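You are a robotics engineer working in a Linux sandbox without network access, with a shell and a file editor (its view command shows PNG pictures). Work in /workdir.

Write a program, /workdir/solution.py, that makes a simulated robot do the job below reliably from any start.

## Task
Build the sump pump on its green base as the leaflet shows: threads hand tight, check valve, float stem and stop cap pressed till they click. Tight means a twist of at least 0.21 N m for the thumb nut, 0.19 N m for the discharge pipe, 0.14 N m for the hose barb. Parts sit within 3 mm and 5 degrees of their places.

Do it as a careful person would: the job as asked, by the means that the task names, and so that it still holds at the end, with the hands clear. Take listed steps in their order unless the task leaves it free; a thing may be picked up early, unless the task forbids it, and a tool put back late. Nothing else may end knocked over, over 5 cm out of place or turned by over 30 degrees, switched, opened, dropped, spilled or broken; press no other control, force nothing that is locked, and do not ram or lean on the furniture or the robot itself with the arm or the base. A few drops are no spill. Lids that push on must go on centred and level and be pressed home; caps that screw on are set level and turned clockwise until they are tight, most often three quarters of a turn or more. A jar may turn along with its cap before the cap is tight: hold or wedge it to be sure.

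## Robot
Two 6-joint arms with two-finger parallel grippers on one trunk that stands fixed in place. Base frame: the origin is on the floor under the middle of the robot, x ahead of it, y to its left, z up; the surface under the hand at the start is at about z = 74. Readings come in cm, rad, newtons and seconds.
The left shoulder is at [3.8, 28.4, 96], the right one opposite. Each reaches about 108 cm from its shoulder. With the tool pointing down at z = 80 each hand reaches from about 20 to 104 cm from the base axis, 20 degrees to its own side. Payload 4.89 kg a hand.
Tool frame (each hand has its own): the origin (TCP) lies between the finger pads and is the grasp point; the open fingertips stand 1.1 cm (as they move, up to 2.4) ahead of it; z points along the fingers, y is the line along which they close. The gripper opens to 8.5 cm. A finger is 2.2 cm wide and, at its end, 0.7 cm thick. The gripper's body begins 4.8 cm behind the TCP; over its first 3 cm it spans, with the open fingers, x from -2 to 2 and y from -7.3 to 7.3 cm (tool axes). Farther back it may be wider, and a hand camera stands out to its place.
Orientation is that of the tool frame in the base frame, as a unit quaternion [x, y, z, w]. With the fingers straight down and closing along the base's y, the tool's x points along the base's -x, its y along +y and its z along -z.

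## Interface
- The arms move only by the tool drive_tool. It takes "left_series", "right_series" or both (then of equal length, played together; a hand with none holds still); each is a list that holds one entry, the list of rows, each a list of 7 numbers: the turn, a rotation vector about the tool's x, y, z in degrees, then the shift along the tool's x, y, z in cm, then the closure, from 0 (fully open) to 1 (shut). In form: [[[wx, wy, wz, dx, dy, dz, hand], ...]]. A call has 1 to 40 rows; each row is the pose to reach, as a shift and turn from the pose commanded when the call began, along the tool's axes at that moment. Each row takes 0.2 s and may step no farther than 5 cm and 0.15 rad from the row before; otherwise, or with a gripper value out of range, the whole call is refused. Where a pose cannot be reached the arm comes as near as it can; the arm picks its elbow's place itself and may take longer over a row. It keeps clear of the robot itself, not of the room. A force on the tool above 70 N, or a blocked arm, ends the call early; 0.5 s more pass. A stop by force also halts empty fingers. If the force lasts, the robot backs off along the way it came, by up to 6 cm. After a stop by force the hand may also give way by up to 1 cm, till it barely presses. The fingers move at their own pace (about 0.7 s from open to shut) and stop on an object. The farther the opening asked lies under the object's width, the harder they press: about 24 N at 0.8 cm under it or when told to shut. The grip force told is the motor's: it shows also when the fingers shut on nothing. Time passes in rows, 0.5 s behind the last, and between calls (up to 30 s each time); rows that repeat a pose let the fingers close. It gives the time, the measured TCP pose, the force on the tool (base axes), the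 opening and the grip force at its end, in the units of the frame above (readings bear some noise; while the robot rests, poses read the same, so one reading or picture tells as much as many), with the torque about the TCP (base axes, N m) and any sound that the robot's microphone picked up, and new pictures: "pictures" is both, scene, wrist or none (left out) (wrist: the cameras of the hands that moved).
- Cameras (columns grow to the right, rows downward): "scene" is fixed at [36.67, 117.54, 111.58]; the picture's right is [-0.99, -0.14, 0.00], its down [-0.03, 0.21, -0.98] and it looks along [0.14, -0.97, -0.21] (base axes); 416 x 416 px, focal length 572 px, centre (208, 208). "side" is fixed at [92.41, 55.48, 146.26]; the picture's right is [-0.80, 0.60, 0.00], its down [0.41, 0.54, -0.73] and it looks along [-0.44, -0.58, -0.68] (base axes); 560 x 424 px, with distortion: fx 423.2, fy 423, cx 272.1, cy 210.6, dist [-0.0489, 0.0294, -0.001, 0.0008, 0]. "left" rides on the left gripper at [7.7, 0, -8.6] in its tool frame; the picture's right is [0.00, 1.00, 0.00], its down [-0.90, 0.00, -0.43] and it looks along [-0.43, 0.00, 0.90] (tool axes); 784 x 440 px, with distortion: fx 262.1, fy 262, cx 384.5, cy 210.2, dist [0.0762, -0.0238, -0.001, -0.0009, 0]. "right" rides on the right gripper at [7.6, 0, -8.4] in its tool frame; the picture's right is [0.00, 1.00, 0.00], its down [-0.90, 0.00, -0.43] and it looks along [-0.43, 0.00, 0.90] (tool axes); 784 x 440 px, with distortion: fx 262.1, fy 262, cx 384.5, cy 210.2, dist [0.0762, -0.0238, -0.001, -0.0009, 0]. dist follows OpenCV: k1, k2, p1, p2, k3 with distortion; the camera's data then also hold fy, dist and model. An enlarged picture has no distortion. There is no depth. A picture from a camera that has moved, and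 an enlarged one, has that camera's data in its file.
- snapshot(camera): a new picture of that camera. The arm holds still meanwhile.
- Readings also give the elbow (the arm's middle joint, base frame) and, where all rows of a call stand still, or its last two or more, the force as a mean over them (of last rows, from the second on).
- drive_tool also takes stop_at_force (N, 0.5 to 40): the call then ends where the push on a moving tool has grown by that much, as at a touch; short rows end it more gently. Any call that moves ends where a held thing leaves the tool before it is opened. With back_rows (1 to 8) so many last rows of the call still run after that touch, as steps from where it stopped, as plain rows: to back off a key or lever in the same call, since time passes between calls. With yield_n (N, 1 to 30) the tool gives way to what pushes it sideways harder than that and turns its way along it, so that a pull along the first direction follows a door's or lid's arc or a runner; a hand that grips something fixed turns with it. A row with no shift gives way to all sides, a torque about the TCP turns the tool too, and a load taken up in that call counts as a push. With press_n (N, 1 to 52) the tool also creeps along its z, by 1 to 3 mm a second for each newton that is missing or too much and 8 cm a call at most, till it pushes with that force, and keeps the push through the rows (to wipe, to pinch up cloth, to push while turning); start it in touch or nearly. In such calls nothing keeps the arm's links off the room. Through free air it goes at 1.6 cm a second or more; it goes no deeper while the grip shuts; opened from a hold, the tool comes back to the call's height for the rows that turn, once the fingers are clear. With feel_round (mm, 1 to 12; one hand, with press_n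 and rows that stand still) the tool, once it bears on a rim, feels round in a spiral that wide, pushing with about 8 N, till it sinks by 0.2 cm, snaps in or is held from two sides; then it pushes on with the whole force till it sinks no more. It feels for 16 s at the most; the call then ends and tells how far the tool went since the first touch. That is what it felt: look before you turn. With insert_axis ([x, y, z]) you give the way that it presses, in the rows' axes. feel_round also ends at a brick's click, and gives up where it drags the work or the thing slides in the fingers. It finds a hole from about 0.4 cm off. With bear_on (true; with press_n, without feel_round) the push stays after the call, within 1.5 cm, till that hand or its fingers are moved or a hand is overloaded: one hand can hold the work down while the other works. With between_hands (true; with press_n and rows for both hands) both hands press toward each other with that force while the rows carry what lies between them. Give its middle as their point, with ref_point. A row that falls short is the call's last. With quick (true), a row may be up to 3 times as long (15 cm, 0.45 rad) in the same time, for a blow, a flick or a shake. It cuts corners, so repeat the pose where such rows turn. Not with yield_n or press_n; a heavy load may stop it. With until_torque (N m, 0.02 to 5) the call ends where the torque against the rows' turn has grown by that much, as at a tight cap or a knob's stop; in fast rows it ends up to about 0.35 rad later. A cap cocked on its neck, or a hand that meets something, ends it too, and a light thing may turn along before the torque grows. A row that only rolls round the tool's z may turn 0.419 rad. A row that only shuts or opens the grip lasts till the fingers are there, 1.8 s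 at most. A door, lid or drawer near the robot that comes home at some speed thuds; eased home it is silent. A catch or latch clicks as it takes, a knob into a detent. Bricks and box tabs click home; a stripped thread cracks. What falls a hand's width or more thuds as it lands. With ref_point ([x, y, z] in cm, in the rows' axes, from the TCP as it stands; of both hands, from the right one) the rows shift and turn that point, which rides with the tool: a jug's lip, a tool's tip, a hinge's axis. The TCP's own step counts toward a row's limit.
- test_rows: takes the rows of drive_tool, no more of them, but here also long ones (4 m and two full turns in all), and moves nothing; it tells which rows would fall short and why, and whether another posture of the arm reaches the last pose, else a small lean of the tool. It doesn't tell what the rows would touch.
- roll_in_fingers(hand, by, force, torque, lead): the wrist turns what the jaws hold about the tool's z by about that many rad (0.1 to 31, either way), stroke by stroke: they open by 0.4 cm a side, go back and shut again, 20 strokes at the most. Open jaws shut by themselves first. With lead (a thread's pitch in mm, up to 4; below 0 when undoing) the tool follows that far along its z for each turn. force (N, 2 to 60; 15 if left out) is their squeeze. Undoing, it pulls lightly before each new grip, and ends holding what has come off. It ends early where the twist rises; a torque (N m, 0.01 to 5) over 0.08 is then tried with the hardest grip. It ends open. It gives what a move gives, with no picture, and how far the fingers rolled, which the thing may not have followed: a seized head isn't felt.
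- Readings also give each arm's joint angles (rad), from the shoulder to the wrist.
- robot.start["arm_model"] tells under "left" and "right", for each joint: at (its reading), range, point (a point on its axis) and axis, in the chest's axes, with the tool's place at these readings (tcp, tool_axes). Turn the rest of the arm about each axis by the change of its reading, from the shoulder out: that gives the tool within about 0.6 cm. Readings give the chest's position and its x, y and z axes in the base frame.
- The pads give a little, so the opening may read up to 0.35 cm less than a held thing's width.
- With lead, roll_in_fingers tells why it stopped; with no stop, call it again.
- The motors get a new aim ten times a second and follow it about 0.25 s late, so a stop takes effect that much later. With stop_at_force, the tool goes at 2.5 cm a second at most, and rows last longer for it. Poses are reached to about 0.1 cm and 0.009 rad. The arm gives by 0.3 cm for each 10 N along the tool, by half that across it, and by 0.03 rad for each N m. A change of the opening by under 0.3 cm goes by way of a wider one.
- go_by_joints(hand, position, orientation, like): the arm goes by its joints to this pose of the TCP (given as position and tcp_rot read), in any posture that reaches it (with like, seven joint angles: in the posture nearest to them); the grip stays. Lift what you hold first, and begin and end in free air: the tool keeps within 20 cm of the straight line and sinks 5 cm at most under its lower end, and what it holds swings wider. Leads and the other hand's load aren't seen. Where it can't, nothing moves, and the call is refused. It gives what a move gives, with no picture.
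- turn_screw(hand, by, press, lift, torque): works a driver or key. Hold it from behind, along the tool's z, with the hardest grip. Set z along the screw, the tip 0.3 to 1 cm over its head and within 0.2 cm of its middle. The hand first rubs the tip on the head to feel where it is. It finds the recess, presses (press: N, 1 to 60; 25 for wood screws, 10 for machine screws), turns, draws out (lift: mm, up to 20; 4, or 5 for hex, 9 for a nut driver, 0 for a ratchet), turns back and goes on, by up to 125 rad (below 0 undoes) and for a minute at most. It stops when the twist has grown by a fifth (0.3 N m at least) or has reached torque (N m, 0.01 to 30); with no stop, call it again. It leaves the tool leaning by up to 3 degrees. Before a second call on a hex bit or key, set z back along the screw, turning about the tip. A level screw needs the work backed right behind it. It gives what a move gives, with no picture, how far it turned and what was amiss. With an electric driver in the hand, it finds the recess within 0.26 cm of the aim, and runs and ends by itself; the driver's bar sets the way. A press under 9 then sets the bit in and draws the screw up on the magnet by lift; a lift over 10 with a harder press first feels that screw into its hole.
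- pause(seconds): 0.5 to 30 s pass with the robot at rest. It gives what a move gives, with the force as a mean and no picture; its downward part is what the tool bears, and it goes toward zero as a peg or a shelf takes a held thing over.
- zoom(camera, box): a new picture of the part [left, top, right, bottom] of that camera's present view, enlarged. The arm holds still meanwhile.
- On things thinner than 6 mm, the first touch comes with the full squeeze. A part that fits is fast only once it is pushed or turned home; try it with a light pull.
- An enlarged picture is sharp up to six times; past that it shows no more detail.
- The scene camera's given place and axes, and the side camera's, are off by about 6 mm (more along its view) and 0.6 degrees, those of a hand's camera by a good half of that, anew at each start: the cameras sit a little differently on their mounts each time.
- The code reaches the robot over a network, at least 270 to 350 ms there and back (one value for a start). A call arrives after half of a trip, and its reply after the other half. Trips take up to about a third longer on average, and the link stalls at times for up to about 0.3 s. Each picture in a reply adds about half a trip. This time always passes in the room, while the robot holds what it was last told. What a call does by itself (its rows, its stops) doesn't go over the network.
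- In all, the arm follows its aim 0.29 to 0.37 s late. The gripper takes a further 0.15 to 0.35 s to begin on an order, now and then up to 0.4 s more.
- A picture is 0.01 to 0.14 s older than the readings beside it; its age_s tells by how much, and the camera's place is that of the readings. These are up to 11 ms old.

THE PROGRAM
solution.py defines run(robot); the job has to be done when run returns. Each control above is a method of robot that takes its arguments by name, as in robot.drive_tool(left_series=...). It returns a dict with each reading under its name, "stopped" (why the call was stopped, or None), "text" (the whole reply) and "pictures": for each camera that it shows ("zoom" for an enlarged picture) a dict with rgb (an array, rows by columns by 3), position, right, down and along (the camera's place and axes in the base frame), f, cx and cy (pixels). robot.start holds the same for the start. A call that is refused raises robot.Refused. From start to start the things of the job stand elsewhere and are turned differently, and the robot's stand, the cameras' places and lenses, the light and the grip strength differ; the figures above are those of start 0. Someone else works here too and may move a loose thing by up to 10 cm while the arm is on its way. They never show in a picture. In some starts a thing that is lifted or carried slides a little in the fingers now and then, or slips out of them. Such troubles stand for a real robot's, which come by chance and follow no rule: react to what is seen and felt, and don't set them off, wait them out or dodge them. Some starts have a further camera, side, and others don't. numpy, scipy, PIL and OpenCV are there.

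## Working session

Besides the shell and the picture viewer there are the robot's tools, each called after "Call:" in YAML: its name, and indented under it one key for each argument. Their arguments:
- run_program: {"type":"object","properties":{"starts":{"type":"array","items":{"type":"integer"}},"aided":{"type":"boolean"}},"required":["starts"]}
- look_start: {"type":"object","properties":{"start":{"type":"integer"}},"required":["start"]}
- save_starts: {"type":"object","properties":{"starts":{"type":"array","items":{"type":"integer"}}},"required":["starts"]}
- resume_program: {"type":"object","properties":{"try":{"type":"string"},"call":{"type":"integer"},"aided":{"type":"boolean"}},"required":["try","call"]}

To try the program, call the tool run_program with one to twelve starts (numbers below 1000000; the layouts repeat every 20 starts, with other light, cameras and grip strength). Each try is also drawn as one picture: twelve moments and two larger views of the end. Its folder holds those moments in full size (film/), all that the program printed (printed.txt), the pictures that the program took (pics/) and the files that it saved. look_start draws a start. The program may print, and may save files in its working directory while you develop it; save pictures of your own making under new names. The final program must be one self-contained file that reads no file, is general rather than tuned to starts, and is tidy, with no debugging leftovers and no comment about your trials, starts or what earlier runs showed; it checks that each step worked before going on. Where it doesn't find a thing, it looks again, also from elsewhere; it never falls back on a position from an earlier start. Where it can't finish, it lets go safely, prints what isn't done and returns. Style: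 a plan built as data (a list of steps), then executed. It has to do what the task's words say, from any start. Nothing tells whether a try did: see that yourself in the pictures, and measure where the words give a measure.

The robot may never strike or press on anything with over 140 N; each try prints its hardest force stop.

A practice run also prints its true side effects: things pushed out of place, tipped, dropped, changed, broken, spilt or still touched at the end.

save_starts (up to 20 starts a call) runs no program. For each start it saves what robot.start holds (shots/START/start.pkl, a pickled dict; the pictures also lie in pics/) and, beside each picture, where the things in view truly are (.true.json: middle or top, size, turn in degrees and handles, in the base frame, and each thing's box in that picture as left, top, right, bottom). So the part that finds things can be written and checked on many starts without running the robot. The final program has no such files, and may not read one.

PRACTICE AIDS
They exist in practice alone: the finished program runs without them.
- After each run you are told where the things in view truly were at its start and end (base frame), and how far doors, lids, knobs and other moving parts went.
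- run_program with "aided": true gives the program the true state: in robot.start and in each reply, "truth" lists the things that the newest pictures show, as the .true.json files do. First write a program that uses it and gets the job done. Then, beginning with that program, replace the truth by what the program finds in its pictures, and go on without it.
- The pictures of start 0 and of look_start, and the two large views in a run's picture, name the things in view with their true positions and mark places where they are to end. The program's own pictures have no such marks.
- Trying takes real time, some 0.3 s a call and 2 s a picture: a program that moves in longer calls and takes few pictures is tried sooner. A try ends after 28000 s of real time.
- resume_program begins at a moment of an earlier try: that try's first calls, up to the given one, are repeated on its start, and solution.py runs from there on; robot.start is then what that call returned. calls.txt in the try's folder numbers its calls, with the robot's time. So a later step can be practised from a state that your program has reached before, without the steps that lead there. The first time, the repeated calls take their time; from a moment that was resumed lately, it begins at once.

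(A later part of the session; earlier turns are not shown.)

```bash
cd /workdir; cat src/c_vision.py src/d_search.py
```

```text
# ---------------------------------------------------------------------------------------------
# Vision
# ---------------------------------------------------------------------------------------------

class View:
    """A picture without distortion, and its camera as corrected for the error of the mount."""

    def __init__(self, pic, frame, mount):
        u, _, vt = np.linalg.svd(np.c_[pic["right"], pic["down"], pic["along"]])
        self.told = frame * Pose(pic["position"], u @ vt)
        self.camera = self.told.nudged(mount)
        self.K = np.array([[pic["f"], 0, pic["cx"]], [0, pic.get("fy", pic["f"]), pic["cy"]], [0, 0, 1]])
        self.rgb = cv2.undistort(pic["rgb"], self.K, np.array(pic["dist"])) if "dist" in pic else pic["rgb"]
        self.size = np.array(self.rgb.shape[1::-1])
        self.log = np.log(cv2.GaussianBlur(self.rgb.astype(np.float32), (0, 0), 0.7) + 15)
        self.blockers = []      # the hand that carries the camera
        self.wood = np.median(self.log[::8, ::8], axis=(0, 1))

    def project(self, points, camera=None):
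        p = (camera or self.camera).inv()(points) @ self.K.T
        return p[..., :2] / np.maximum(p[..., 2:], 1e-3)

    def inside(self, uv, margin=2):
        return ((uv > margin) & (uv < self.size - 1 - margin)).all(-1)

    def sample(self, uv):
        uv = uv.astype(np.float32)
        return cv2.remap(self.log, uv[..., 0], uv[..., 1], cv2.INTER_LINEAR, borderMode=cv2.BORDER_REPLICATE)

    def scale(self, point):
        """Pixels for each cm at that point."""
        return self.K[0, 0] / max(self.camera.inv()(point)[2], 1.0)

    def shows(self, points, blockers=()):
        """Which of the points lie in the picture and are not hidden."""
        seen = self.inside(self.project(points))
        rays = points - self.camera.t
        near = 1 - 0.12 / np.linalg.norm(rays, axis=1)
        for thing in [*self.blockers, *blockers]:
            for body in thing.kind.bodies:
                seen &= body.hit(thing.pose.inv()(self.camera.t), rays @ thing.pose.R) > near
        return seen

    def from_above(self, corner, shape, z, cell):
        """The picture laid flat on the level z: rows run along x from corner, columns along y."""
        axes = np.array([[0, cell, corner[0]], [cell, 0, corner[1]], [0, 0, z]]) - np.outer(self.camera.t, UP)
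        return cv2.warpPerspective(self.log, self.K @ self.camera.R.T @ axes, shape[::-1],
                                   flags=cv2.INTER_LINEAR | cv2.WARP_INVERSE_MAP, borderMode=cv2.BORDER_REPLICATE)


class Trace:
    """The visible edges of a model in one view, each with the picture's contrast across it."""

    def __init__(self, view, kind, pose, blockers, reach):
        self.view = view
        self.scale = view.scale(pose(UP * kind.height / 2))
        eye = pose.inv()(view.camera.t)
        pieces = [piece for body in kind.bodies for piece in body.edges(eye, 5 / self.scale)]
        points, along = (np.vstack(column) for column in zip(*pieces))
        own = view.shows(pose(points), [Thing(kind, pose)])
        points, along = points[own], along[own]
        seen = view.shows(pose(points), blockers) if len(points) else np.zeros(0, bool)
        self.points, along = points[seen], along[seen]
        self.uv = view.project(pose(self.points))
        tangent = unit(view.project(pose(self.points + 0.01 * along)) - self.uv)
        self.normal = tangent @ [[0, 1], [-1, 0]]
        self.reach = int(reach * self.scale) + 3
        self.contrast = np.zeros((len(self.points), 2 * self.reach + 1))
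        if len(self.points):
            across = self.uv[:, None] + np.arange(-self.reach - 1, self.reach + 2)[:, None] * self.normal[:, None]
            a, b, c = (view.sample(across + s * tangent[:, None]) for s in (-2, 0, 2))
            mean = (a + b + c) / 3
            self.contrast = np.maximum(np.linalg.norm(mean[:, 2:] - mean[:, :-2], axis=-1) / 2
                                       - np.linalg.norm(a - c, axis=-1)[:, 1:-1] / 4, 0)

    def offsets(self, pose, camera=None):
        """How many pixels each edge point moves across its edge if the model stands at pose."""
        return ((self.view.project(pose(self.points), camera) - self.uv) * self.normal).sum(-1)

    def support(self, offsets):
        """How well the picture bears the edges out, summed, for each row of offsets."""
        index = np.clip(np.rint(offsets).astype(int) + self.reach, 0, 2 * self.reach)
        contrast = self.contrast[np.arange(len(self.points)), index]
        return (contrast / (contrast + 0.04)).sum(-1)

    def nearest(self, spread):
        """Offset and weight of the picture's edge next to each point; spread is in pixels."""
        c = self.contrast
        peak = (c[:, 1:-1] >= c[:, :-2]) & (c[:, 1:-1] > c[:, 2:])
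        where = np.arange(1 - self.reach, self.reach)
        weight = peak * c[:, 1:-1] / (c[:, 1:-1] + 0.03)
        row, best = np.arange(len(c)), (weight * np.exp(-0.5 * (where / spread) ** 2)).argmax(1)
        left, middle, right = (c[row, best + k] for k in range(3))
        return where[best] + 0.5 * (left - right) / np.minimum(left - 2 * middle + right, -1e-6), weight[row, best]

    def agreement(self):
        """The share of the edge points that have an edge of the picture on them."""
        tolerance = max(1.0, 0.035 * self.scale)
        offset, weight = self.nearest(tolerance)
        return float(np.mean((abs(offset) < tolerance) * np.minimum(weight * 2.5, 1))) if len(offset) else 0.0


class Freedom:
    """How a pose may change: by up to three shifts and three turns in the axes of a frame."""

    def __init__(self, pose, spans, frame=None):
        self.pose, self.frame = pose, frame or pose
        self.spans = np.diag(np.array(spans, float))[np.flatnonzero(spans)]
        self.none = np.zeros(len(self.spans))

    def __call__(self, shares):
        return self.frame.nudged(shares @ self.spans) * self.frame.inv() * self.pose


def slide(views, kind, blockers, freedom):
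    """The pose at which the edges match best, searched on a grid over the whole freedom."""
    ways = np.eye(len(freedom.none))
    outer = kind.hoops[:, :3] + np.outer(kind.hoops[:, 3], (1, 0, 0))
    travel = np.array([np.linalg.norm(freedom(way)(outer) - freedom.pose(outer), axis=1).max() for way in ways])
    traces = [Trace(view, kind, freedom.pose, blockers, np.linalg.norm(travel)) for view in views]
    counts = np.clip(travel * max(t.scale for t in traces) / 1.2, 3, 30 if len(ways) < 3 else 10).astype(int)
    shares = np.stack(np.meshgrid(*[np.linspace(-1, 1, 2 * n + 1) for n in counts]), -1).reshape(-1, len(ways))
    support = sum(t.support(shares @ np.array([t.offsets(freedom(0.1 * way)) / 0.1 for way in ways])) for t in traces)
    return freedom(shares[np.argmax(support - 1e-3 * (shares ** 2).sum(1))])


def edge_errors(traces, spread):
    """A function of pose and mount that tells how far the model's edges lie off those in the pictures."""
    aims = [t.nearest(max(1.0, spread * t.scale)) for t in traces]

    def errors(pose, mount=None):
        return np.concatenate([
            weight * np.arcsinh((t.offsets(pose, None if mount is None else t.view.told.nudged(mount)) - aim)
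                                / max(0.5, spread * t.scale / 3))
            for t, (aim, weight) in zip(traces, aims)])

    return errors


def refine(views, kind, blockers, freedom):
    """The pose fitted closely to the edges next to it."""
    x = freedom.none
    for spread in (0.12, 0.06, 0.03):
        errors = edge_errors([Trace(view, kind, freedom(x), blockers, 2 * spread) for view in views], spread)
        x = least_squares(lambda x: np.r_[errors(freedom(x)), 3 * x], x, loss="soft_l1", max_nfev=12).x
    return freedom(x)


def calibrate(views, base):
    """The error of the camera's mount and the pose of the base, from views of it from several sides."""
    spans = np.array([0.3, 0.3, 0.3, 0.008, 0.008, 0.008, 1, 1, 0.3, 0.05])

    def unpack(x):
        return upright(base.t + (x * spans)[6:9], base.yaw + (x * spans)[9]), (x * spans)[:6]

    poses = [slide([view], BASE, [], Freedom(base, (1.2, 1.2, 0, 0, 0, 0), view.camera)) for view in views]
    x = np.zeros(len(spans))
    for spread in (0.15, 0.1, 0.06, 0.03, 0.03):
        errors = edge_errors([Trace(view, BASE, pose, [], 2 * spread) for view, pose in zip(views, poses)], spread)
        x = least_squares(lambda x: np.r_[errors(*unpack(x)), 3 * x], x, loss="soft_l1", max_nfev=12).x
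        pose, mount = unpack(x)
        poses = [pose] * len(views)
        for view in views:
            view.camera = view.told.nudged(mount)
    return pose, mount


def agreement(views, kind, pose, blockers):
    """The share of the model's visible edges that the views bear out, and how many points that is."""
    traces = [Trace(view, kind, pose, blockers, 0.1) for view in views]
    count = sum(len(t.points) for t in traces)
    return sum(t.agreement() * len(t.points) for t in traces) / max(count, 1), count


CELL = 0.1

# Against the wood of the bench, in logs: lightness, red over green, green over blue.
COLOURS = {
    "green": ((-1.5, -1.0, -0.4), (0.5, -0.3, 0.1)),
    "brass": ((-0.9, -0.07, 0.12), (0.9, 0.24, 0.6)),
    "orange": ((-1.2, 0.15, -0.25), (0.4, 0.9, 0.45)),
    "yellow": ((-0.7, -0.15, 0.55), (1.0, 0.2, 1.3)),
    "red": ((-0.9, 0.35, -0.35), (0.6, 1.0, -0.05)),
    "blue": ((-0.9, -0.8, -0.9), (0.4, -0.22, -0.4)),
    "black": ((-1.5, -0.25, -0.35), (-0.1, -0.05, -0.14)),
    "grey": ((-0.7, -0.26, -0.4), (0.5, -0.05, -0.17)),
    "pale": ((-0.5, -0.25, -0.35), (1.3, 0.05, -0.05)),
    "white": ((0.0, -0.25, -0.35), (1.3, -0.02, -0.05)),
}
SHINY = ("brass", "yellow")


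def colour_fit(view, log, colour):
    """From 0 to 1, how well pixels of the view have that colour; glare may be anything shiny."""
    tint = (log - view.wood) @ np.array([[1 / 3, 1, 0], [1 / 3, -1, 1], [1 / 3, 0, -1]], np.float32)
    low, high = COLOURS[colour]
    off = np.maximum(np.maximum(low - tint, tint - high), 0) / (0.25, 0.06, 0.07)
    return np.maximum(np.exp(-0.5 * (off ** 2).sum(-1)), 0.8 * (log[..., 0] > np.log(258)) * (colour in SHINY))


def ring_kernel(radius):
    """A thin ring on the grid with weights that sum to one, and the angle of each cell."""
    n = int(radius / CELL) + 3
    x, y = np.mgrid[-n:n + 1, -n:n + 1]
    ring = np.exp(-0.5 * (np.hypot(x, y) - radius / CELL) ** 2)
    return ring / ring.sum(), np.arctan2(y, x)


def likeness_map(view, kind, corner, shape, foot):
    """For each cell of a level grid, how well the rims and the colour of a part standing there show."""
    rims = np.zeros(shape, np.float32)
    for radius, z in kind.rings:
        flat = view.from_above(corner, shape, foot + z, CELL)
        gx, gy = (cv2.Sobel(flat, cv2.CV_32F, *order, scale=1 / 8) for order in ((0, 1), (1, 0)))
        size = np.sqrt((gx * gx + gy * gy).sum(-1))
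        weight = 1 / ((size + 0.002) * (size + 0.03))
        ring, angle = ring_kernel(radius)
        for field, part in ((gx * gx - gy * gy, np.cos(2 * angle)), (2 * gx * gy, np.sin(2 * angle))):
            rims += cv2.filter2D(field.sum(-1) * weight, -1, ring * part)
    radius, z = kind.patch
    colour = colour_fit(view, view.from_above(corner, shape, foot + z, CELL), kind.colour)
    return rims / len(kind.rings) * (0.15 + cv2.filter2D(colour, -1, ring_kernel(radius)[0]))


def colour_share(views, kind, pose, blockers):
    """How well the part's colour shows where it should."""
    points = pose(circle(0, 0, kind.patch[1], kind.patch[0], 0.2)[0])
    fits = [colour_fit(view, view.sample(view.project(points)[None])[0], kind.colour)[view.shows(points, blockers)]
            for view in views]
    return float(np.mean(np.concatenate(fits))) if sum(map(len, fits)) else 0.0


def lengthwise(view, kind, pose):
    """A long part turned so that it lies along the streak of its colour."""
    turns = [upright(pose.t, yaw) for yaw in np.radians(np.arange(-90, 90, 3))]
    spots = [(x, y, kind.height) for x in (-6.8, -5, -3.5, 3.5, 5, 6.8) for y in (-2, -1, 1, 2)]
    fit = colour_fit(view, view.sample(view.project(np.array([turn(spots) for turn in turns]))), kind.colour)
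    return turns[np.argmax(fit.mean(1))]


def locate(views, kind, pose, blockers, span):
    """A standing part fitted to the views from a guess, and a score from 0 to 1."""
    turn = 0.1 if kind is YOKE else 0
    pose = slide(views, kind, blockers, Freedom(pose, (span, span, 0, 0, 0, turn)))
    pose = refine(views, kind, blockers, Freedom(pose, (0.5, 0.5, 0, 0, 0, turn)))
    share, count = agreement(views, kind, pose, blockers)
    return pose, share * count / (count + 15) * (0.3 + 0.7 * colour_share(views, kind, pose, blockers))


def sightings(views, kind, low, high, bench, blockers):
    """The likeliest places of such a part between two corners on the bench, as (score, thing)."""
    shape = tuple(((np.array(high) - low) / CELL).astype(int))
    foot, top, guesses = bench + kind.rests_at, kind.rings[0][1] * UP, []
    for view in views:
        likeness = likeness_map(view, kind, low, shape, foot)
        cells = np.argwhere((likeness == maximum_filter(likeness, 15)) & (likeness > 0.08))
        places = np.c_[low + cells * CELL, np.full(len(cells), foot)]
        shown = view.shows(places + top)
        guesses += [(likeness[tuple(cell)], place, view) for cell, place in zip(cells[shown], places[shown])]
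    found, tried = [], []
    guesses.sort(key=lambda guess: -guess[0])
    for likeness, place, view in guesses:
        if len(tried) < 5 and likeness > 0.45 * guesses[0][0] and all(np.linalg.norm(place - t) > 0.8 for t in tried):
            tried.append(place)
            pose = lengthwise(view, kind, Pose(place)) if kind is YOKE else Pose(place)
            showing = [v for v in views if v.shows(pose([top]))[0]]
            pose, score = locate(showing, kind, pose, blockers, 0.3)
            found.append((score, Thing(kind, pose)))
    return found


def label_bearing(views, motor, blockers):
    """The angle from the motor's -x to its label, which shows as a light band on the blue, or None."""
    angles = np.radians(np.arange(-180, 180))
    out = np.c_[-np.cos(angles), -np.sin(angles), 0 * angles]
    points = np.array([motor.pose(4.22 * out + z * UP) for z in (5.2, 2.5, 5.55, 2.1)])
    evidence = np.zeros(len(angles))
    for view in views:
        band = np.array([1, 1, -1, -1]) @ view.sample(view.project(points))[..., 0] / 2
        facing = (unit(view.camera.t - points[0]) * (out @ motor.pose.R.T)).sum(1).clip(0)
        evidence += facing * view.shows(points[0], blockers) * np.clip(band / 0.15 - 1, -1, 1)
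    score = sum(np.roll(evidence, k) for k in range(-41, 42))
    note("label", score.max(), np.argmax(score) - 180)
    return angles[np.argmax(score)] if score.max() > 3 else None
```

```bash
cd /workdir; cat src/e_arm.py
```

```text
# ---------------------------------------------------------------------------------------------
# The arms
# ---------------------------------------------------------------------------------------------

OPEN = 8.5
DOWN = np.diag([-1.0, 1.0, -1.0])


class Trouble(Exception):
    """Something did not go as it should."""


def pointing_down(place, yaw):
    return upright(place, yaw) * Pose(R=DOWN)


def tip_lead(gap):
    """How far the fingertips stand ahead of the TCP at this opening."""
    return np.sqrt(5.7 ** 2 - (gap / 2 - 0.55) ** 2) - 3.28


def hand(gap, camera=False):
    """The gripper at this opening, in the tool frame."""
    y, tip = gap / 2, tip_lead(gap)
    finger = [((-1.1, y, tip - 3.75), (1.1, y + 0.72, tip)),
              ((-1.1, y, tip - 3.75), (1.1, y + 1.4, tip - 0.6)),
              ((-1.45, y, tip - 4.3), (1.45, y + 1.8, tip - 3.7)),
              ((-1.45, y / 2, tip - 5.4), (1.45, min(y + 3.4, 7.4), tip - 4.2)),
              ((-1.45, 0, tip - 7.0), (1.45, min(y + 4.6, 7.4), tip - 5.4)),
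              ((-1.45, 0, -9.3), (1.45, 6.3 + y / 4, tip - 7.0))]
    fixed = [((-2.0, -4.2, -10.0), (2.0, 4.2, -4.8)), ((-5.4, -1.6, -11.8), (-3.0, 1.6, -8.2)),
             *[((-a, -b, -19.0), (a, b, -10.0)) for a, b in ((3.7, 1.4), (2.8, 2.8), (1.4, 3.7))],
             *[((3.3, -1.3, -12.5), (9.6, 1.3, -8.2))] * camera]
    return Kind("hand", [Slab(np.multiply(a, (1, s, 1)), np.multiply(b, (1, s, 1))) for a, b in finger for s in (-1, 1)]
                + [Slab(a, b) for a, b in fixed])


class Arm:
    """One arm with its gripper and its camera."""

    def __init__(self, robot, side):
        self.robot, self.side = robot, side
        self.sign = 1 if side == "left" else -1
        model = robot.start["arm_model"][side]
        joint = np.array(model["point"])
        across = np.array(model["axis"][1])
        self.shoulder = joint[0] + robot.start["chest position"]
        self.inset = abs((joint[6] - joint[0]) @ across)
        self.links = sum(np.linalg.norm(np.cross(joint[b] - joint[a], across)) for a, b in ((1, 3), (3, 4)))
        self.wrist = np.linalg.norm((joint[6] - joint[5])[:2]), joint[5][2] - model["tcp"][2]
        self.opening = OPEN             # the gap asked of the fingers
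        self.clicked = False
        self.frame = Pose()             # takes this arm's readings into the frame that both arms share
        self.bias = np.zeros(3)         # by how much the tool's place as the camera has it differs from the reading
        self.mount = np.zeros(6)        # error of the camera's mount
        self.wood = None                # colour of the bench in this camera
        self.load = None                # the thing in the fingers, with its pose in the tool frame
        self.lens = robot.start["pictures"][side]
        self.read(robot.start)
        self.aim = self.tool            # the pose last commanded, from which rows count
        self.eye = self.tool.inv() * View(self.lens, self.frame, self.mount).told

    def read(self, reply):
        self.reply = reply
        self.tool = self.frame * Pose(self.get("position") + self.bias, Rot.from_quat(self.get("tcp_rot")).as_matrix())
        self.gap = self.get("finger_gap")
        self.clicked |= any(sound in str(reply.get("heard")) for sound in ("snap", "click"))
        return reply

    def get(self, name):
        return self.reply.get(f"{self.side}_{name}")

    @property
    def carried(self):
        """The thing in the fingers, where it now is."""
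        return Thing(self.load.kind, self.tool * self.load.pose)

    def heading(self, place):
        """The direction in which the arm points when its wrist is at that place."""
        x, y = (place - self.shoulder)[:2]
        return np.arctan2(y, x) + self.sign * np.arcsin(min(self.inset / np.hypot(x, y), 1))

    def roll(self, pose):
        """The turn of the last joint at that pose."""
        return wrap(pose.yaw - self.heading(pose.t))

    def slack(self, pose):
        """By how much the arm could still stretch at that pose."""
        point = pose.t - self.wrist[1] * pose.R[:, 2]
        heading = self.heading(point)
        across = np.array([-np.sin(heading), np.cos(heading), 0])
        point = point - self.wrist[0] * unit(np.cross(pose.R[:, 2], across))
        return self.links - np.linalg.norm(np.cross(point - self.shoulder, across))

    def within_reach(self, pose):
        """The pose, leant back about the foot of its load as far as the arm needs to reach it."""
        pivot = pose(self.load.pose.t) if self.load else pose.t
        back = unit(np.cross(pose.t - self.shoulder, UP))
        for lean in np.arange(0, 0.6, 0.01):
            leant = pose.turned(lean * back, pivot)
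            if self.slack(leant) > 0.7:
                break
        return leant

    def path(self, a, b, step):
        """Poses for rows from a to b that keep the last joint off its end and the arm within its reach."""
        turn = self.roll(b) + self.heading(b.t) - self.roll(a) - self.heading(a.t)
        lean = Rot.from_matrix(b.R @ a.turned(turn * UP, a.t).R.T).as_rotvec()
        n = 6 * (int(max(np.linalg.norm(b.t - a.t) / step, np.hypot(turn, np.linalg.norm(lean)) / 0.13)) + 1)
        fine = [self.within_reach(a.turned(s * turn * UP, a.t).turned(s * lean, a.t).shifted(s * (b.t - a.t)))
                for s in np.arange(1, n + 1) / n]
        poses = [a]
        for pose, after in zip(fine, fine[1:]):
            if np.linalg.norm(after.t - poses[-1].t) > step or after.angle_to(poses[-1]) > 0.135:
                poses.append(pose)
        return poses[1:] + fine[-1:]

    def play(self, rows, **options):
        """One call; a row is a shift and a turn in the tool's axes, and a gap. Returns why it stopped, or None."""
        series = [[*np.degrees(row[3:6]).tolist(), *map(float, row[:3]), float(np.clip(1 - row[6] / OPEN, 0, 1))]
                  for row in rows]
        poses = [self.aim] + [self.aim.nudged(row) for row in rows]
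        stopped = self.read(self.robot.drive_tool(**{f"{self.side}_series": [series]}, **options))["stopped"]
        self.aim = poses[-1]
        note("err", (self.tool.t - self.aim.t), np.degrees(Rot.from_matrix(self.tool.R @ self.aim.R.T).as_rotvec()))
        if "now the measured one" in self.reply["text"]:
            self.aim = self.tool
        elif stopped or "press_n" in options:
            last = Pose(self.tool.t, min(poses, key=lambda pose: np.linalg.norm(pose.t - self.tool.t)).R)
            self.aim = last.turned(wrap(self.tool.yaw - last.yaw) * UP, last.t)
        return stopped

    def drive(self, poses, **options):
        """Plays the poses as rows. Returns why it stopped, or None."""
        stopped = None
        while poses and not stopped:
            steps = list(takewhile(lambda step: step.angle_to(Pose()) < 3, [self.aim.inv() * p for p in poses[:40]]))
            poses = poses[len(steps):]
            stopped = self.play([[*s.t, *Rot.from_matrix(s.R).as_rotvec(), self.opening] for s in steps], **options)
        return stopped

    def move(self, *goals, step=4.0, **options):
        """Goes through the goals on straight lines. Returns why it stopped, or None."""
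        poses = [self.aim]
        for goal in goals:
            poses += self.path(poses[-1], goal, step)
        return self.drive(poses[1:] + poses[-1:], **options)

    def go(self, *goals, **options):
        """A move through free air, which nothing should stop. A clear miss is made good."""
        for _ in range(2):
            stopped = self.move(*goals, **options)
            if stopped:
                raise Trouble(f"the {self.side} arm was stopped: {stopped}")
            if np.linalg.norm(self.tool.t - self.aim.t) < 0.45 and self.tool.angle_to(self.aim) < 0.02:
                break
            self.aim, goals = self.tool, goals[-1:]

    def settle(self, goal):
        """Goes slowly to a goal close by, and corrects what the fingertips or the foot of the load miss it by."""
        point = self.load.pose.t if self.load else np.zeros(3)
        self.go(goal, step=0.5)
        for share in (0.8, 0.5, 0.3):
            miss = self.tool(point) - self.aim(point)
            lean = Rot.from_matrix(self.tool.R @ self.aim.R.T).as_rotvec()
            if np.linalg.norm(miss[:2]) < 0.07 and abs(miss[2]) < 0.12 and np.linalg.norm(lean) < 0.008:
                break
            self.aim = self.aim.turned(share * lean, self.aim(point)).shifted(share * miss)
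            self.go(goal)

    def spin(self, angle, shift, rate=0.4, then=None, **options):
        """Rolls the hand about its own axis, and then sets the fingers to a gap. Returns why it stopped, or None."""
        end = np.array([*(shift @ self.aim.R), 0, 0, -angle])
        rows = [[*(share * end), self.opening] for share in np.linspace(0, 1, int(abs(angle) / rate) + 2)[1:]]
        self.opening = self.opening if then is None else then
        return self.play(rows + [[*end, self.opening]], **options)

    def set_gap(self, gap):
        """Opens or shuts the fingers, and waits till they are there or press on something."""
        self.opening = gap
        for _ in range(3):
            before = self.gap
            self.drive([self.aim] * 2)
            if abs(self.gap - max(gap, 0)) < 0.25 or gap < before and self.get("finger_force") > 5:
                break

    def true_eye(self, views, mount):
        """Finds the camera's place on the hand from views with the hand turned in several ways."""
        self.mount = mount
        turns = np.vstack([np.c_[view.read_tool.R, np.eye(3)] for view in views] + [0.3 * np.eye(6)[2]])
        misses = np.concatenate([view.told.t - view.read_tool(self.eye.t) for view in views] + [[0]])
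        change, bias = np.linalg.lstsq(turns, misses, rcond=None)[0].reshape(2, 3)
        note("eye", change, bias, misses - turns @ np.r_[change, bias])
        self.eye, self.bias, self.aim = self.eye.shifted(change), bias, self.aim.shifted(bias)
        self.read(self.reply)

    def picture(self, point, across):
        """An enlarged view of about so many cm round that point."""
        height, width = self.lens["rgb"].shape[:2]
        p = (self.tool * self.eye.nudged(self.mount)).inv()(point)
        half = np.clip(self.lens["f"] * across / 2 / p[2], height / 12, height / 2) * np.array([width / height, 1])
        ray = p[:2] / p[2]
        k1, k2 = self.lens.get("dist", (0, 0))[:2]
        middle = ray * (1 + k1 * (ray @ ray) + k2 * (ray @ ray) ** 2) * self.lens["f"] + (self.lens["cx"], self.lens["cy"])
        middle = np.clip(middle, half, (width, height) - half)
        box = np.rint([*(middle - half), *(middle + half)]).astype(int).tolist()
        view = View(self.robot.zoom(camera=self.side, box=box)["pictures"]["zoom"], self.frame, self.mount)
        view.read_tool, self.tool = self.tool.shifted(-self.bias), view.told * self.eye.inv()
        self.bias = self.tool.t - view.read_tool.t
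        view.blockers = [Thing(hand(self.gap), self.tool)]
        self.wood = view.wood = view.wood if self.wood is None else self.wood
        note_view(self, view)
        return view
```

```bash
cd /workdir; cat src/f_job.py
```

```text
# ---------------------------------------------------------------------------------------------
# The job
# ---------------------------------------------------------------------------------------------

SURE = 0.33         # the least score at which a part counts as seen
CLEAR = 21.5        # height over the bench at which nothing of the kit is in the way
SPREAD = 1.3        # how much wider than a part the fingers open to take it
LOOSE = 0.8         # how much wider they open to let it go
SQUEEZE = 1.2       # how much narrower they are asked to shut
NOTHING = np.zeros((1, 4))


def grip(kind, turn=0.0, lean=0.0):
    """A pose of the tool that holds a part, in the frame of the part."""
    pads = upright((0, 0, 0), turn) * Pose((0, kind.aside, kind.tips + 0.6 + 1.1 * abs(np.sin(lean))))
    return pads.nudged([0, 0, 0, 0, lean, 0]) * Pose((0, 0, tip_lead(kind.width) - 0.6), DOWN)


class Job:
    def __init__(self, robot):
        self.arms = [Arm(robot, "left"), Arm(robot, "right")]
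        self.arm = self.arms[0]     # the one at work; the other waits aside
        self.bench = 74.0
        self.leaflet = 0.0          # the x at which the leaflet may begin; it leans away
        self.base = None
        self.loose = []             # the parts that still lie on the bench
        self.built = []             # the parts in their places

    # -- Looking ------------------------------------------------------------------------------

    def around(self, place, reach, but=None):
        """The known things near a place."""
        return [t for t in [self.base, *self.built, *self.loose]
                if t is not but and np.linalg.norm((t.pose.t - place)[:2]) < reach + t.kind.radius]

    def overview(self, x, y):
        """A wide picture of the bench from high above that place."""
        self.travel(pointing_down((x, y, self.bench + 36), -self.arm.sign * np.pi / 2))
        return self.arm.picture(self.arm.tool((0, 0, 36)), 37)

    def close_look(self, thing, margin=3):
        return self.arm.picture(thing.middle, 2 * thing.kind.radius + 0.6 * thing.kind.height + margin)

    def look_from(self, centre, yaw, lean, distance, across):
        """A picture of that point, with the hand turned by yaw and leant to the side of its camera."""
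        facing = upright(centre, np.radians(yaw)).nudged([0, 0, 0, 0, -np.radians(lean), 0])
        self.arm.go(facing * Pose((0, 0, distance), DOWN))
        return self.arm.picture(centre, across)

    def find_base(self):
        """Finds the base and trues the camera on it. Returns its pose as this arm has it, and a wide view."""
        arm = self.arm
        for x, y in ((58, 5), (70, 15), (50, -10), (50, 25), (66, -5)):
            view = self.overview(x, y * arm.sign)
            found = sightings([view], BASE, np.array([40.0, -30.0]), (90, 30), self.bench, [])
            note("base", [(round(s, 2), t.pose.t) for s, t in found])
            score, base = max(found, key=lambda f: f[0], default=(0, None))
            if score > SURE:
                sides = ((-90 * arm.sign, 0), (0, 15), (45 * arm.sign, -15), (90 * arm.sign, 0))
                views = [self.look_from(base.pose(UP * 4), yaw, lean, 21, 19) for yaw, lean in sides]
                pose, mount = calibrate(views, base.pose)
                note("calibrated", pose.t, np.degrees(pose.yaw), mount, agreement(views, BASE, pose, []))
                if agreement(views, BASE, pose, [])[0] > 0.6:
                    arm.true_eye(views, mount)
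                    return pose, view
        raise Trouble(f"the {arm.side} camera does not find the green base")

    def survey(self):
        """Trues both arms on the base and finds the parts."""
        views = []
        for arm in self.arms:
            self.employ(arm)
            pose, first = self.find_base()
            self.base = self.base or Thing(BASE, pose)
            x, y, self.bench = self.base.pose.t
            arm.frame = self.base.pose * pose.inv()
            arm.tool, arm.aim = arm.frame * arm.tool, arm.frame * arm.aim
            first.camera = arm.frame * first.told.nudged(arm.mount)
            views += [first] + [self.overview(x + dx, y + dy * arm.sign) for dx, dy in ((5, 18), (-12, 20))]
        self.gather(views, [step.kind for step in PLAN if step.entry])
        self.leaflet = max([x + 17.5] + [p.pose.t[0] + min(p.kind.radius, 2.5) + 1.5 for p in self.loose])

    def gather(self, views, kinds):
        """Seeks parts of these kinds in the views, and adds to the loose ones the best that do not overlap."""
        low, high = self.base.pose.t[:2] + (-36, -44), self.base.pose.t[:2] + (24, 38)
        wanted = list(kinds)
        found = [f for kind in dict.fromkeys(kinds)
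                 for f in sightings(views, kind, low, high, self.bench, [self.base, *self.built])]
        for score, part in sorted(found, key=lambda f: -f[0]):
            others = np.vstack([t.hoops for t in (self.base, *self.loose)])
            inside = np.linalg.norm(others[:, :2] - part.pose.t[:2], axis=1) < others[:, 3] + 0.5
            if score > SURE and part.kind in wanted and not inside.any():
                note("found", part.kind.name, round(score, 2), part.pose.t)
                wanted.remove(part.kind)
                self.loose.append(part)
        return not wanted

    def still_there(self, view, part, span):
        """Measures a loose part anew, and tells whether it stands where it stood."""
        pose, score = locate([view], part.kind, part.pose, self.around(part.pose.t, 8, but=part), span)
        note("look", part.kind.name, round(score, 2), pose.t - part.pose.t)
        note_fit(view, part.kind, pose)
        if score > SURE:
            part.pose = pose
        return score > SURE

    def seek(self, kind, near=None):
        """Looks for a part that is not known: first round the place given, then all over the bench."""
        x, y = self.base.pose.t[:2]
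        spots = [] if near is None else [near[:2] + d for d in ((0, 0), (-8, 8), (8, -8))]
        for sx, sy in spots + [(x + dx, y + dy) for dy in (-24, -8, 8, 24) for dx in (-16, 6)]:
            if sy * self.arm.sign < -12:
                self.employ(self.arms[0 if sy > 0 else 1])
            if self.gather([self.overview(min(sx, x + 8), sy)], [kind]):
                return self.loose[-1]
        raise Trouble(f"the {kind.name} is not to be seen")

    # -- Moving -------------------------------------------------------------------------------

    def lifted(self, pose):
        """The pose, raised till the fingers and their load are clear of the kit."""
        lowest = pose(self.arm.load.pose.t)[2] if self.arm.load else pose.t[2] - 2.4
        return pose.shifted(UP * max(self.bench + CLEAR - lowest, 0))

    def travel(self, goal):
        """Up, across and to a goal that is clear of the kit."""
        self.arm.go(self.lifted(self.arm.aim), goal)

    def park(self):
        rest = pointing_down((45, 52 * self.arm.sign, self.bench + 36), 0)
        if np.linalg.norm(self.arm.tool.t - rest.t) > 3:
            self.travel(rest)

    def employ(self, arm):
        """Makes this the arm at work, with the other one out of its way."""
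        self.arm = self.arms[1 - self.arms.index(arm)]
        self.park()
        self.arm = arm

    # -- Choosing a grip ----------------------------------------------------------------------

    def place_of(self, step):
        return self.base.pose * Pose(step.at)

    def in_the_way(self, step):
        """The hoops of what stands beside the place of this step, and higher than the fingertips there."""
        place = self.place_of(step).t
        hoops = np.vstack([t.hoops for t in self.around(place, 14)])
        beside = np.linalg.norm(hoops[:, :2] - place[:2], axis=1) > 1
        return np.vstack([hoops[beside & (hoops[:, 2] > place[2] + step.kind.tips + step.early + 1)], NOTHING])

    def room(self, tool, fingers, hoops):
        """How far the hand at that pose stays from the hoops and from the leaflet."""
        points = tool(fingers.hoops[:, :3])
        to_leaflet = 0.87 * (self.leaflet + 0.58 * (points[:, 2] - self.bench) - points[:, 0]).min()
        return min(clearance(points, hoops), to_leaflet)

    def strain(self, arm, tool, fingers, hoops, rise):
        """How ill a pose suits: for nearness to things, to the end of the reach and to that of the last joint."""
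        room, slack, roll = self.room(tool, fingers, hoops), arm.slack(tool.shifted(rise * UP)), abs(arm.roll(tool))
        return (max(2.5 - room, 0) ** 2 + 60 * max(0.7 - room, 0) + 0.03 * max(15 - slack, 0) + 40 * max(1.5 - slack, 0)
                + 0.1 * roll + 200 * max(roll - 2.6, 0))

    def choose(self, step, part):
        """The arm, the grip on the part and the pose in which the part is to end."""
        kind, place = part.kind, self.place_of(step)
        turns = np.arange(0, 2 * np.pi, np.pi if kind is YOKE else np.pi / 12)
        taking, leaving = hand(kind.width + SPREAD, camera=True), hand(kind.width + LOOSE, camera=True)
        near_part = np.vstack([t.hoops for t in self.around(part.pose.t, 30, but=part)] + [NOTHING])
        near_place = self.in_the_way(step)
        options = []
        for arm in self.arms:
            aside = 0.02 * max(-arm.sign * part.pose.t[1], 0) + 0.3 * (arm is not self.arm)
            for lean in (0,) if step.how == "screw" or kind.height < 4 else (0, -0.3, 0.3):
                grips = [grip(kind, turn, lean) for turn in turns]
                take = [self.strain(arm, part.pose * g, taking, near_part, 2.5) for g in grips]
                leave = [self.strain(arm, place.shifted(step.early * UP) * g, leaving, near_place,
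                                     step.entry - step.at[2] - step.early + 1.2) for g in grips]
                if step.how == "screw":
                    leave = [max(leave[j - k] for k in range(7)) + 200 * max(-1 - arm.roll(place * g), 0)
                             for j, g in enumerate(grips)]
                for (a, taken), (b, left) in product(zip(grips, take), zip(grips, leave)):
                    turn = abs(arm.roll(part.pose * a) - arm.roll(place * b))
                    options.append((taken + left + 0.15 * turn + 12 * abs(lean) + aside, arm, a, place * b * a.inv()))
        cost, arm, hold, seat = min(options, key=lambda option: option[0])
        note("choose", arm.side, round(cost, 2), "take", np.degrees((part.pose * hold).yaw).round(), "leave", np.degrees((seat * hold).yaw).round(), "lean", round(np.pi - hold.tilt, 2), "slack", arm.slack(part.pose * hold).round(1), arm.slack(seat * hold).round(1), "room", self.room(part.pose * hold, taking, near_part), self.room(seat.shifted(step.early * UP) * hold, leaving, near_place))
        if cost > 80:
            raise Trouble(f"no hand can get at the {kind.name}")
        return arm, hold, seat

    def holding(self, step, roll):
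        """The pose of the tool that holds the part in its place, with the last joint at that turn."""
        tool = self.place_of(step) * grip(step.kind)
        return tool.turned((roll - self.arm.roll(tool)) * UP, tool.t)

    def sweep(self, step, near):
        """The turns of the last joint between which the hand can roll about the part; the range next to near."""
        rolls = np.linspace(-2.8, 2.8, 57)
        fingers, hoops = hand(step.kind.width + LOOSE, camera=True), self.in_the_way(step)
        room = np.array([self.room(self.holding(step, roll), fingers, hoops) for roll in rolls])
        clear = room > min(0.7, room.max() - 0.1)
        ranges = np.cumsum(~clear)[clear]
        note("sweep", rolls[clear][ranges == ranges[np.argmin(abs(rolls[clear] - near))]][[0, -1]], room[::4])
        return rolls[clear][ranges == ranges[np.argmin(abs(rolls[clear] - near))]][[0, -1]]

    # -- Taking a part ------------------------------------------------------------------------

    def confirm(self, part, across, span):
        if not self.still_there(self.arm.picture(part.middle, across), part, span):
            self.loose.remove(part)
            self.seek(part.kind, part.pose.t)
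            raise Trouble(f"the {part.kind.name} was not where it had been")

    def descend(self, tool):
        """Feels its way down with open fingers to a grip."""
        arm = self.arm
        if arm.move(tool.shifted(UP), tool.shifted(0.25 * UP), step=0.5, stop_at_force=5):
            raise Trouble("the fingers met something on their way down")
        arm.aim = arm.aim.shifted(0.6 * (arm.tool.t - arm.aim.t))
        arm.move(tool, stop_at_force=5)

    def take(self, step):
        """Grips the part of this step. Returns the pose in which it is to end."""
        kind, place = step.kind, self.place_of(step).t
        part = min((p for p in self.loose if p.kind is kind), key=lambda p: np.linalg.norm(p.pose.t - place),
                   default=None) or self.seek(kind)
        arm, hold, seat = self.choose(step, part)
        self.employ(arm)
        arm.opening = kind.width + SPREAD
        self.travel(self.lifted(part.pose * hold))
        self.confirm(part, 20, 0.8)
        arm.go((part.pose * hold).shifted(UP * (kind.height - kind.tips + 2.5)))
        self.confirm(part, 2 * kind.radius + 0.5 * kind.height + 3, 0.3)
        self.descend(part.pose * hold)
        arm.set_gap(kind.width - SQUEEZE)
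        if not (-0.45 < arm.gap - kind.width < 0.3 and self.still_there(self.close_look(part), part, 0.3)):
            arm.set_gap(kind.width + SPREAD)
            raise Trouble(f"the fingers did not shut on the {kind.name}")
        self.loose.remove(part)
        arm.load = Thing(kind, arm.tool.inv() * part.pose)
        note("held", arm.load.pose.t - hold.inv().t)
        return seat

    # -- Bringing it to its place -------------------------------------------------------------

    def measure_grip(self, view):
        """Looks whether the part has slid in the fingers, and if so measures how it sits now."""
        arm = self.arm
        kind, blockers = arm.load.kind, self.around(arm.tool.t, 8)
        pose = slide([view], kind, blockers, Freedom(arm.carried.pose, (0.2, 0, 0.6, 0, 0, 0), arm.tool))
        pose = refine([view], kind, blockers, Freedom(pose, (0.1, 0.1, 0.1, 0.01, 0.03, 0), arm.tool))
        before, after = (agreement([view], kind, p, blockers)[0] for p in (arm.carried.pose, pose))
        note("in hand", before, after, "moved", (arm.tool.inv() * pose).t - arm.load.pose.t, np.degrees(Rot.from_matrix((arm.tool.inv() * pose).R @ arm.load.pose.R.T).as_rotvec()))
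        note_fit(view, kind, arm.carried.pose)
        if after > before + 0.15:
            arm.load.pose = arm.tool.inv() * pose
            note_fit(view, kind, pose)

    def measure_seat(self, view, step, seat):
        """The seat as the work shows it in this view."""
        target = next((t for t in self.built if t.kind is step.onto), self.base)
        blockers = [self.arm.carried, *self.around(seat.t, 8, but=target)]
        pose = refine([view], target.kind, blockers, Freedom(target.pose, (0.2, 0.2, 0, 0, 0, 0)))
        share, count = agreement([view], target.kind, pose, blockers)
        note("seat", round(share, 2), count, pose.t - target.pose.t)
        note_fit(view, target.kind, pose, blockers)
        return seat.shifted(pose.t - target.pose.t) if share > SURE and count > 30 else seat

    def bring(self, step, seat):
        """Carries the part to just above its entry. Returns the seat as measured there."""
        arm = self.arm
        self.travel(self.lifted(seat * arm.load.pose.inv()))
        self.measure_grip(self.close_look(arm.carried))
        above = UP * (step.entry - step.at[2] + 1.5)
        arm.go(self.lifted(seat * arm.load.pose.inv()), seat.shifted(above) * arm.load.pose.inv(), step=1.5)
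        view = self.close_look(arm.carried, 7)
        self.measure_grip(view)
        return self.measure_seat(view, step, seat)

    def lower(self, step, seat):
        """Lowers the part till it bears where it should."""
        def at(height):
            return seat.shifted(height * UP) * arm.load.pose.inv()

        arm = self.arm
        arm.clicked = False
        arm.settle(at(step.entry - step.at[2] + 0.5))
        note("over", arm.carried.pose.t - seat.t)
        arm.move(at(step.early if step.early else -0.3), step=0.25, stop_at_force=8)
        note("lowered", arm.carried.pose.t - seat.t)
        if (arm.carried.pose.t - seat.t)[2] > step.early + step.catch + 0.3:
            arm.drive([arm.aim] * 3, press_n=12, feel_round=3)
            note("felt", arm.carried.pose.t - seat.t)

    def let_go(self, kind):
        """Opens the fingers and draws them up from the part."""
        arm = self.arm
        arm.set_gap(kind.width + LOOSE)
        arm.load = None
        arm.go(arm.aim.shifted(UP * 1.5), step=0.5)
        arm.go(arm.aim.shifted(UP * (kind.height - kind.tips + 2)), step=2)

    def inspect(self, step, seat):
        """Looks whether the part sits in its place."""
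        kind = step.kind
        view = self.close_look(Thing(kind, seat))
        self.arm.aim = self.arm.tool
        blockers = self.around(seat.t, 8)
        pose = slide([view], kind, blockers, Freedom(seat, (0, 0, 1.5, 0, 0, 0)))
        pose = refine([view], kind, blockers, Freedom(pose, (0.05, 0.05, 0.3, 0.01, 0.01, 0)))
        note("inspect", agreement([view], kind, pose, blockers), pose.t - seat.t, np.degrees(pose.tilt))
        note_fit(view, kind, pose, blockers)
        self.built.append(Thing(kind, seat))

    # -- Making it fast -----------------------------------------------------------------------

    def press(self, step, seat):
        """Presses the part till it clicks: in the grip, and failing that from above with the shut fingertips."""
        arm, kind = self.arm, step.kind
        if not arm.clicked:
            arm.drive([arm.aim] * 8, press_n=20)
            note("pressed", arm.carried.pose.t - seat.t)
        self.let_go(kind)
        for force in (28, 45):
            if not arm.clicked:
                top = pointing_down(seat(UP * (kind.height + tip_lead(0))), arm.aim.yaw)
                arm.set_gap(0)
                arm.settle(top.shifted(UP * 1.8))
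                arm.move(top, step=0.25, stop_at_force=6)
                arm.drive([arm.aim] * 8, press_n=force)
                note("pushed", arm.tool.t - top.t)
                arm.opening = kind.width + LOOSE
                arm.go(arm.aim.shifted(UP * 3.5), step=1)

    def regrip(self, kind, roll, centre):
        """Lets go of a part that sits fast, and grips it anew with the last joint at that turn."""
        arm = self.arm
        arm.set_gap(kind.width + LOOSE)
        arm.spin(roll - arm.roll(arm.aim), centre - arm.aim.t, then=kind.width - SQUEEZE)
        if arm.get("finger_force") < 15:
            arm.set_gap(arm.opening)
        if not -0.45 < arm.gap - kind.width < 0.3:
            raise Trouble(f"the fingers lost the {kind.name}")

    def wind(self, step, centre, height, angle):
        """Turns the part by strokes of the wrist, that far at most. Returns whether it became tight.

        Once the thread bears, the strokes are short and slow, and the twist is read after each.
        """
        arm, twists = self.arm, []
        low, high = self.sweep(step, arm.roll(arm.aim))
        roll = low
        while angle > 0.3:
            if roll - low < 0.4:
                self.regrip(step.kind, high, centre + height * UP)
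                roll = high
            stroke = np.clip(1.6 * step.torque - twists[-1], 0.12, 0.35) if twists else min(roll - low, angle)
            sink = step.pitch * stroke / (2 * np.pi)
            if twists:
                stopped = arm.spin(-stroke, -sink * UP, 0.1)
            else:
                stopped = arm.spin(-stroke, -(sink + 0.05) * UP, until_torque=0.11)
            twists.append(arm.get("moment")[2])
            note("stroke", roll - arm.roll(arm.aim), "twist", twists[-1], "height", height)
            if any(np.mean(twists[-n:]) > step.torque + 0.055 / np.sqrt(n) for n in range(1, len(twists) + 1)):
                return True
            if not stopped and max(twists[-3:]) < 0.08 and len(twists) != 2:
                twists = []
            done, roll = roll - arm.roll(arm.aim), arm.roll(arm.aim)
            angle -= max(done, 0.3)
            height = max(height - sink * done / stroke, 0)
            centre = centre + 0.006 * np.array(arm.get("contact_force")) * (1, 1, 0)
        return False

    def screw(self, step, seat):
        """Starts the thread with a quarter turn in the grip that brought the part, then winds it down."""
        arm = self.arm
        foot = arm.carried.pose.t
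        arm.move(arm.aim.turned(-np.pi / 2 * UP, foot).shifted(-0.12 * UP), until_torque=step.torque)
        angle = 2 * np.pi * (step.turns - 0.25 if step.turns else step.catch / step.pitch + 3)
        tight = self.wind(step, (seat * grip(step.kind)).t, step.catch - 0.25 * step.pitch, angle)
        note("tight", tight)
        self.let_go(step.kind)

    def reach_for(self, step, roll):
        """Brings the open fingers round a part that sits in its place."""
        kind, tool = step.kind, self.holding(step, roll)
        self.arm.opening = kind.width + SPREAD
        self.travel(self.lifted(tool))
        self.arm.go(tool.shifted(UP * (kind.height - kind.tips + 1)), step=2)
        self.descend(tool)

    def tighten(self, step):
        self.reach_for(step, self.sweep(step, 0)[1])
        tight = self.wind(step, self.holding(step, 0).t, 0.05, 6 * np.pi)
        note("tight", tight)
        self.let_go(step.kind)

    def face(self, step):
        """Turns the motor in its place till its label faces the way that the leaflet shows."""
        arm, motor = self.arm, Thing(step.kind, self.place_of(step))
        for _ in range(4):
            views, bearing = [], None
            for yaw, lean in ((0, 20), (90, 15), (-90, 15)):
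                if bearing is None:
                    views.append(self.look_from(motor.pose(4 * UP), yaw, lean, 14, 13))
                    bearing = label_bearing(views, motor, [self.base])
            if bearing is None:
                raise Trouble("the label of the motor is not to be seen")
            if abs(bearing) < np.radians(2.5):
                return
            self.reach_for(step, bearing / 2)
            arm.set_gap(step.kind.width - SQUEEZE)
            arm.spin(-bearing, 0 * UP, 0.25, until_torque=0.2)
            self.let_go(step.kind)
        raise Trouble("the motor does not turn as it should")

    def fit(self, step):
        seat = self.bring(step, self.take(step))
        self.lower(step, seat)
        if step.how == "screw":
            self.screw(step, seat)
        elif step.how == "click":
            self.press(step, seat)
        else:
            self.let_go(step.kind)
        self.inspect(step, seat)

    def perform(self, step):
        for attempt in range(4):
            try:
                return {"face": self.face, "tighten": self.tighten}.get(step.how, self.fit)(step)
            except Trouble as trouble:
                note("TROUBLE", trouble)
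                if self.arm.load or attempt == 3:
                    raise
```

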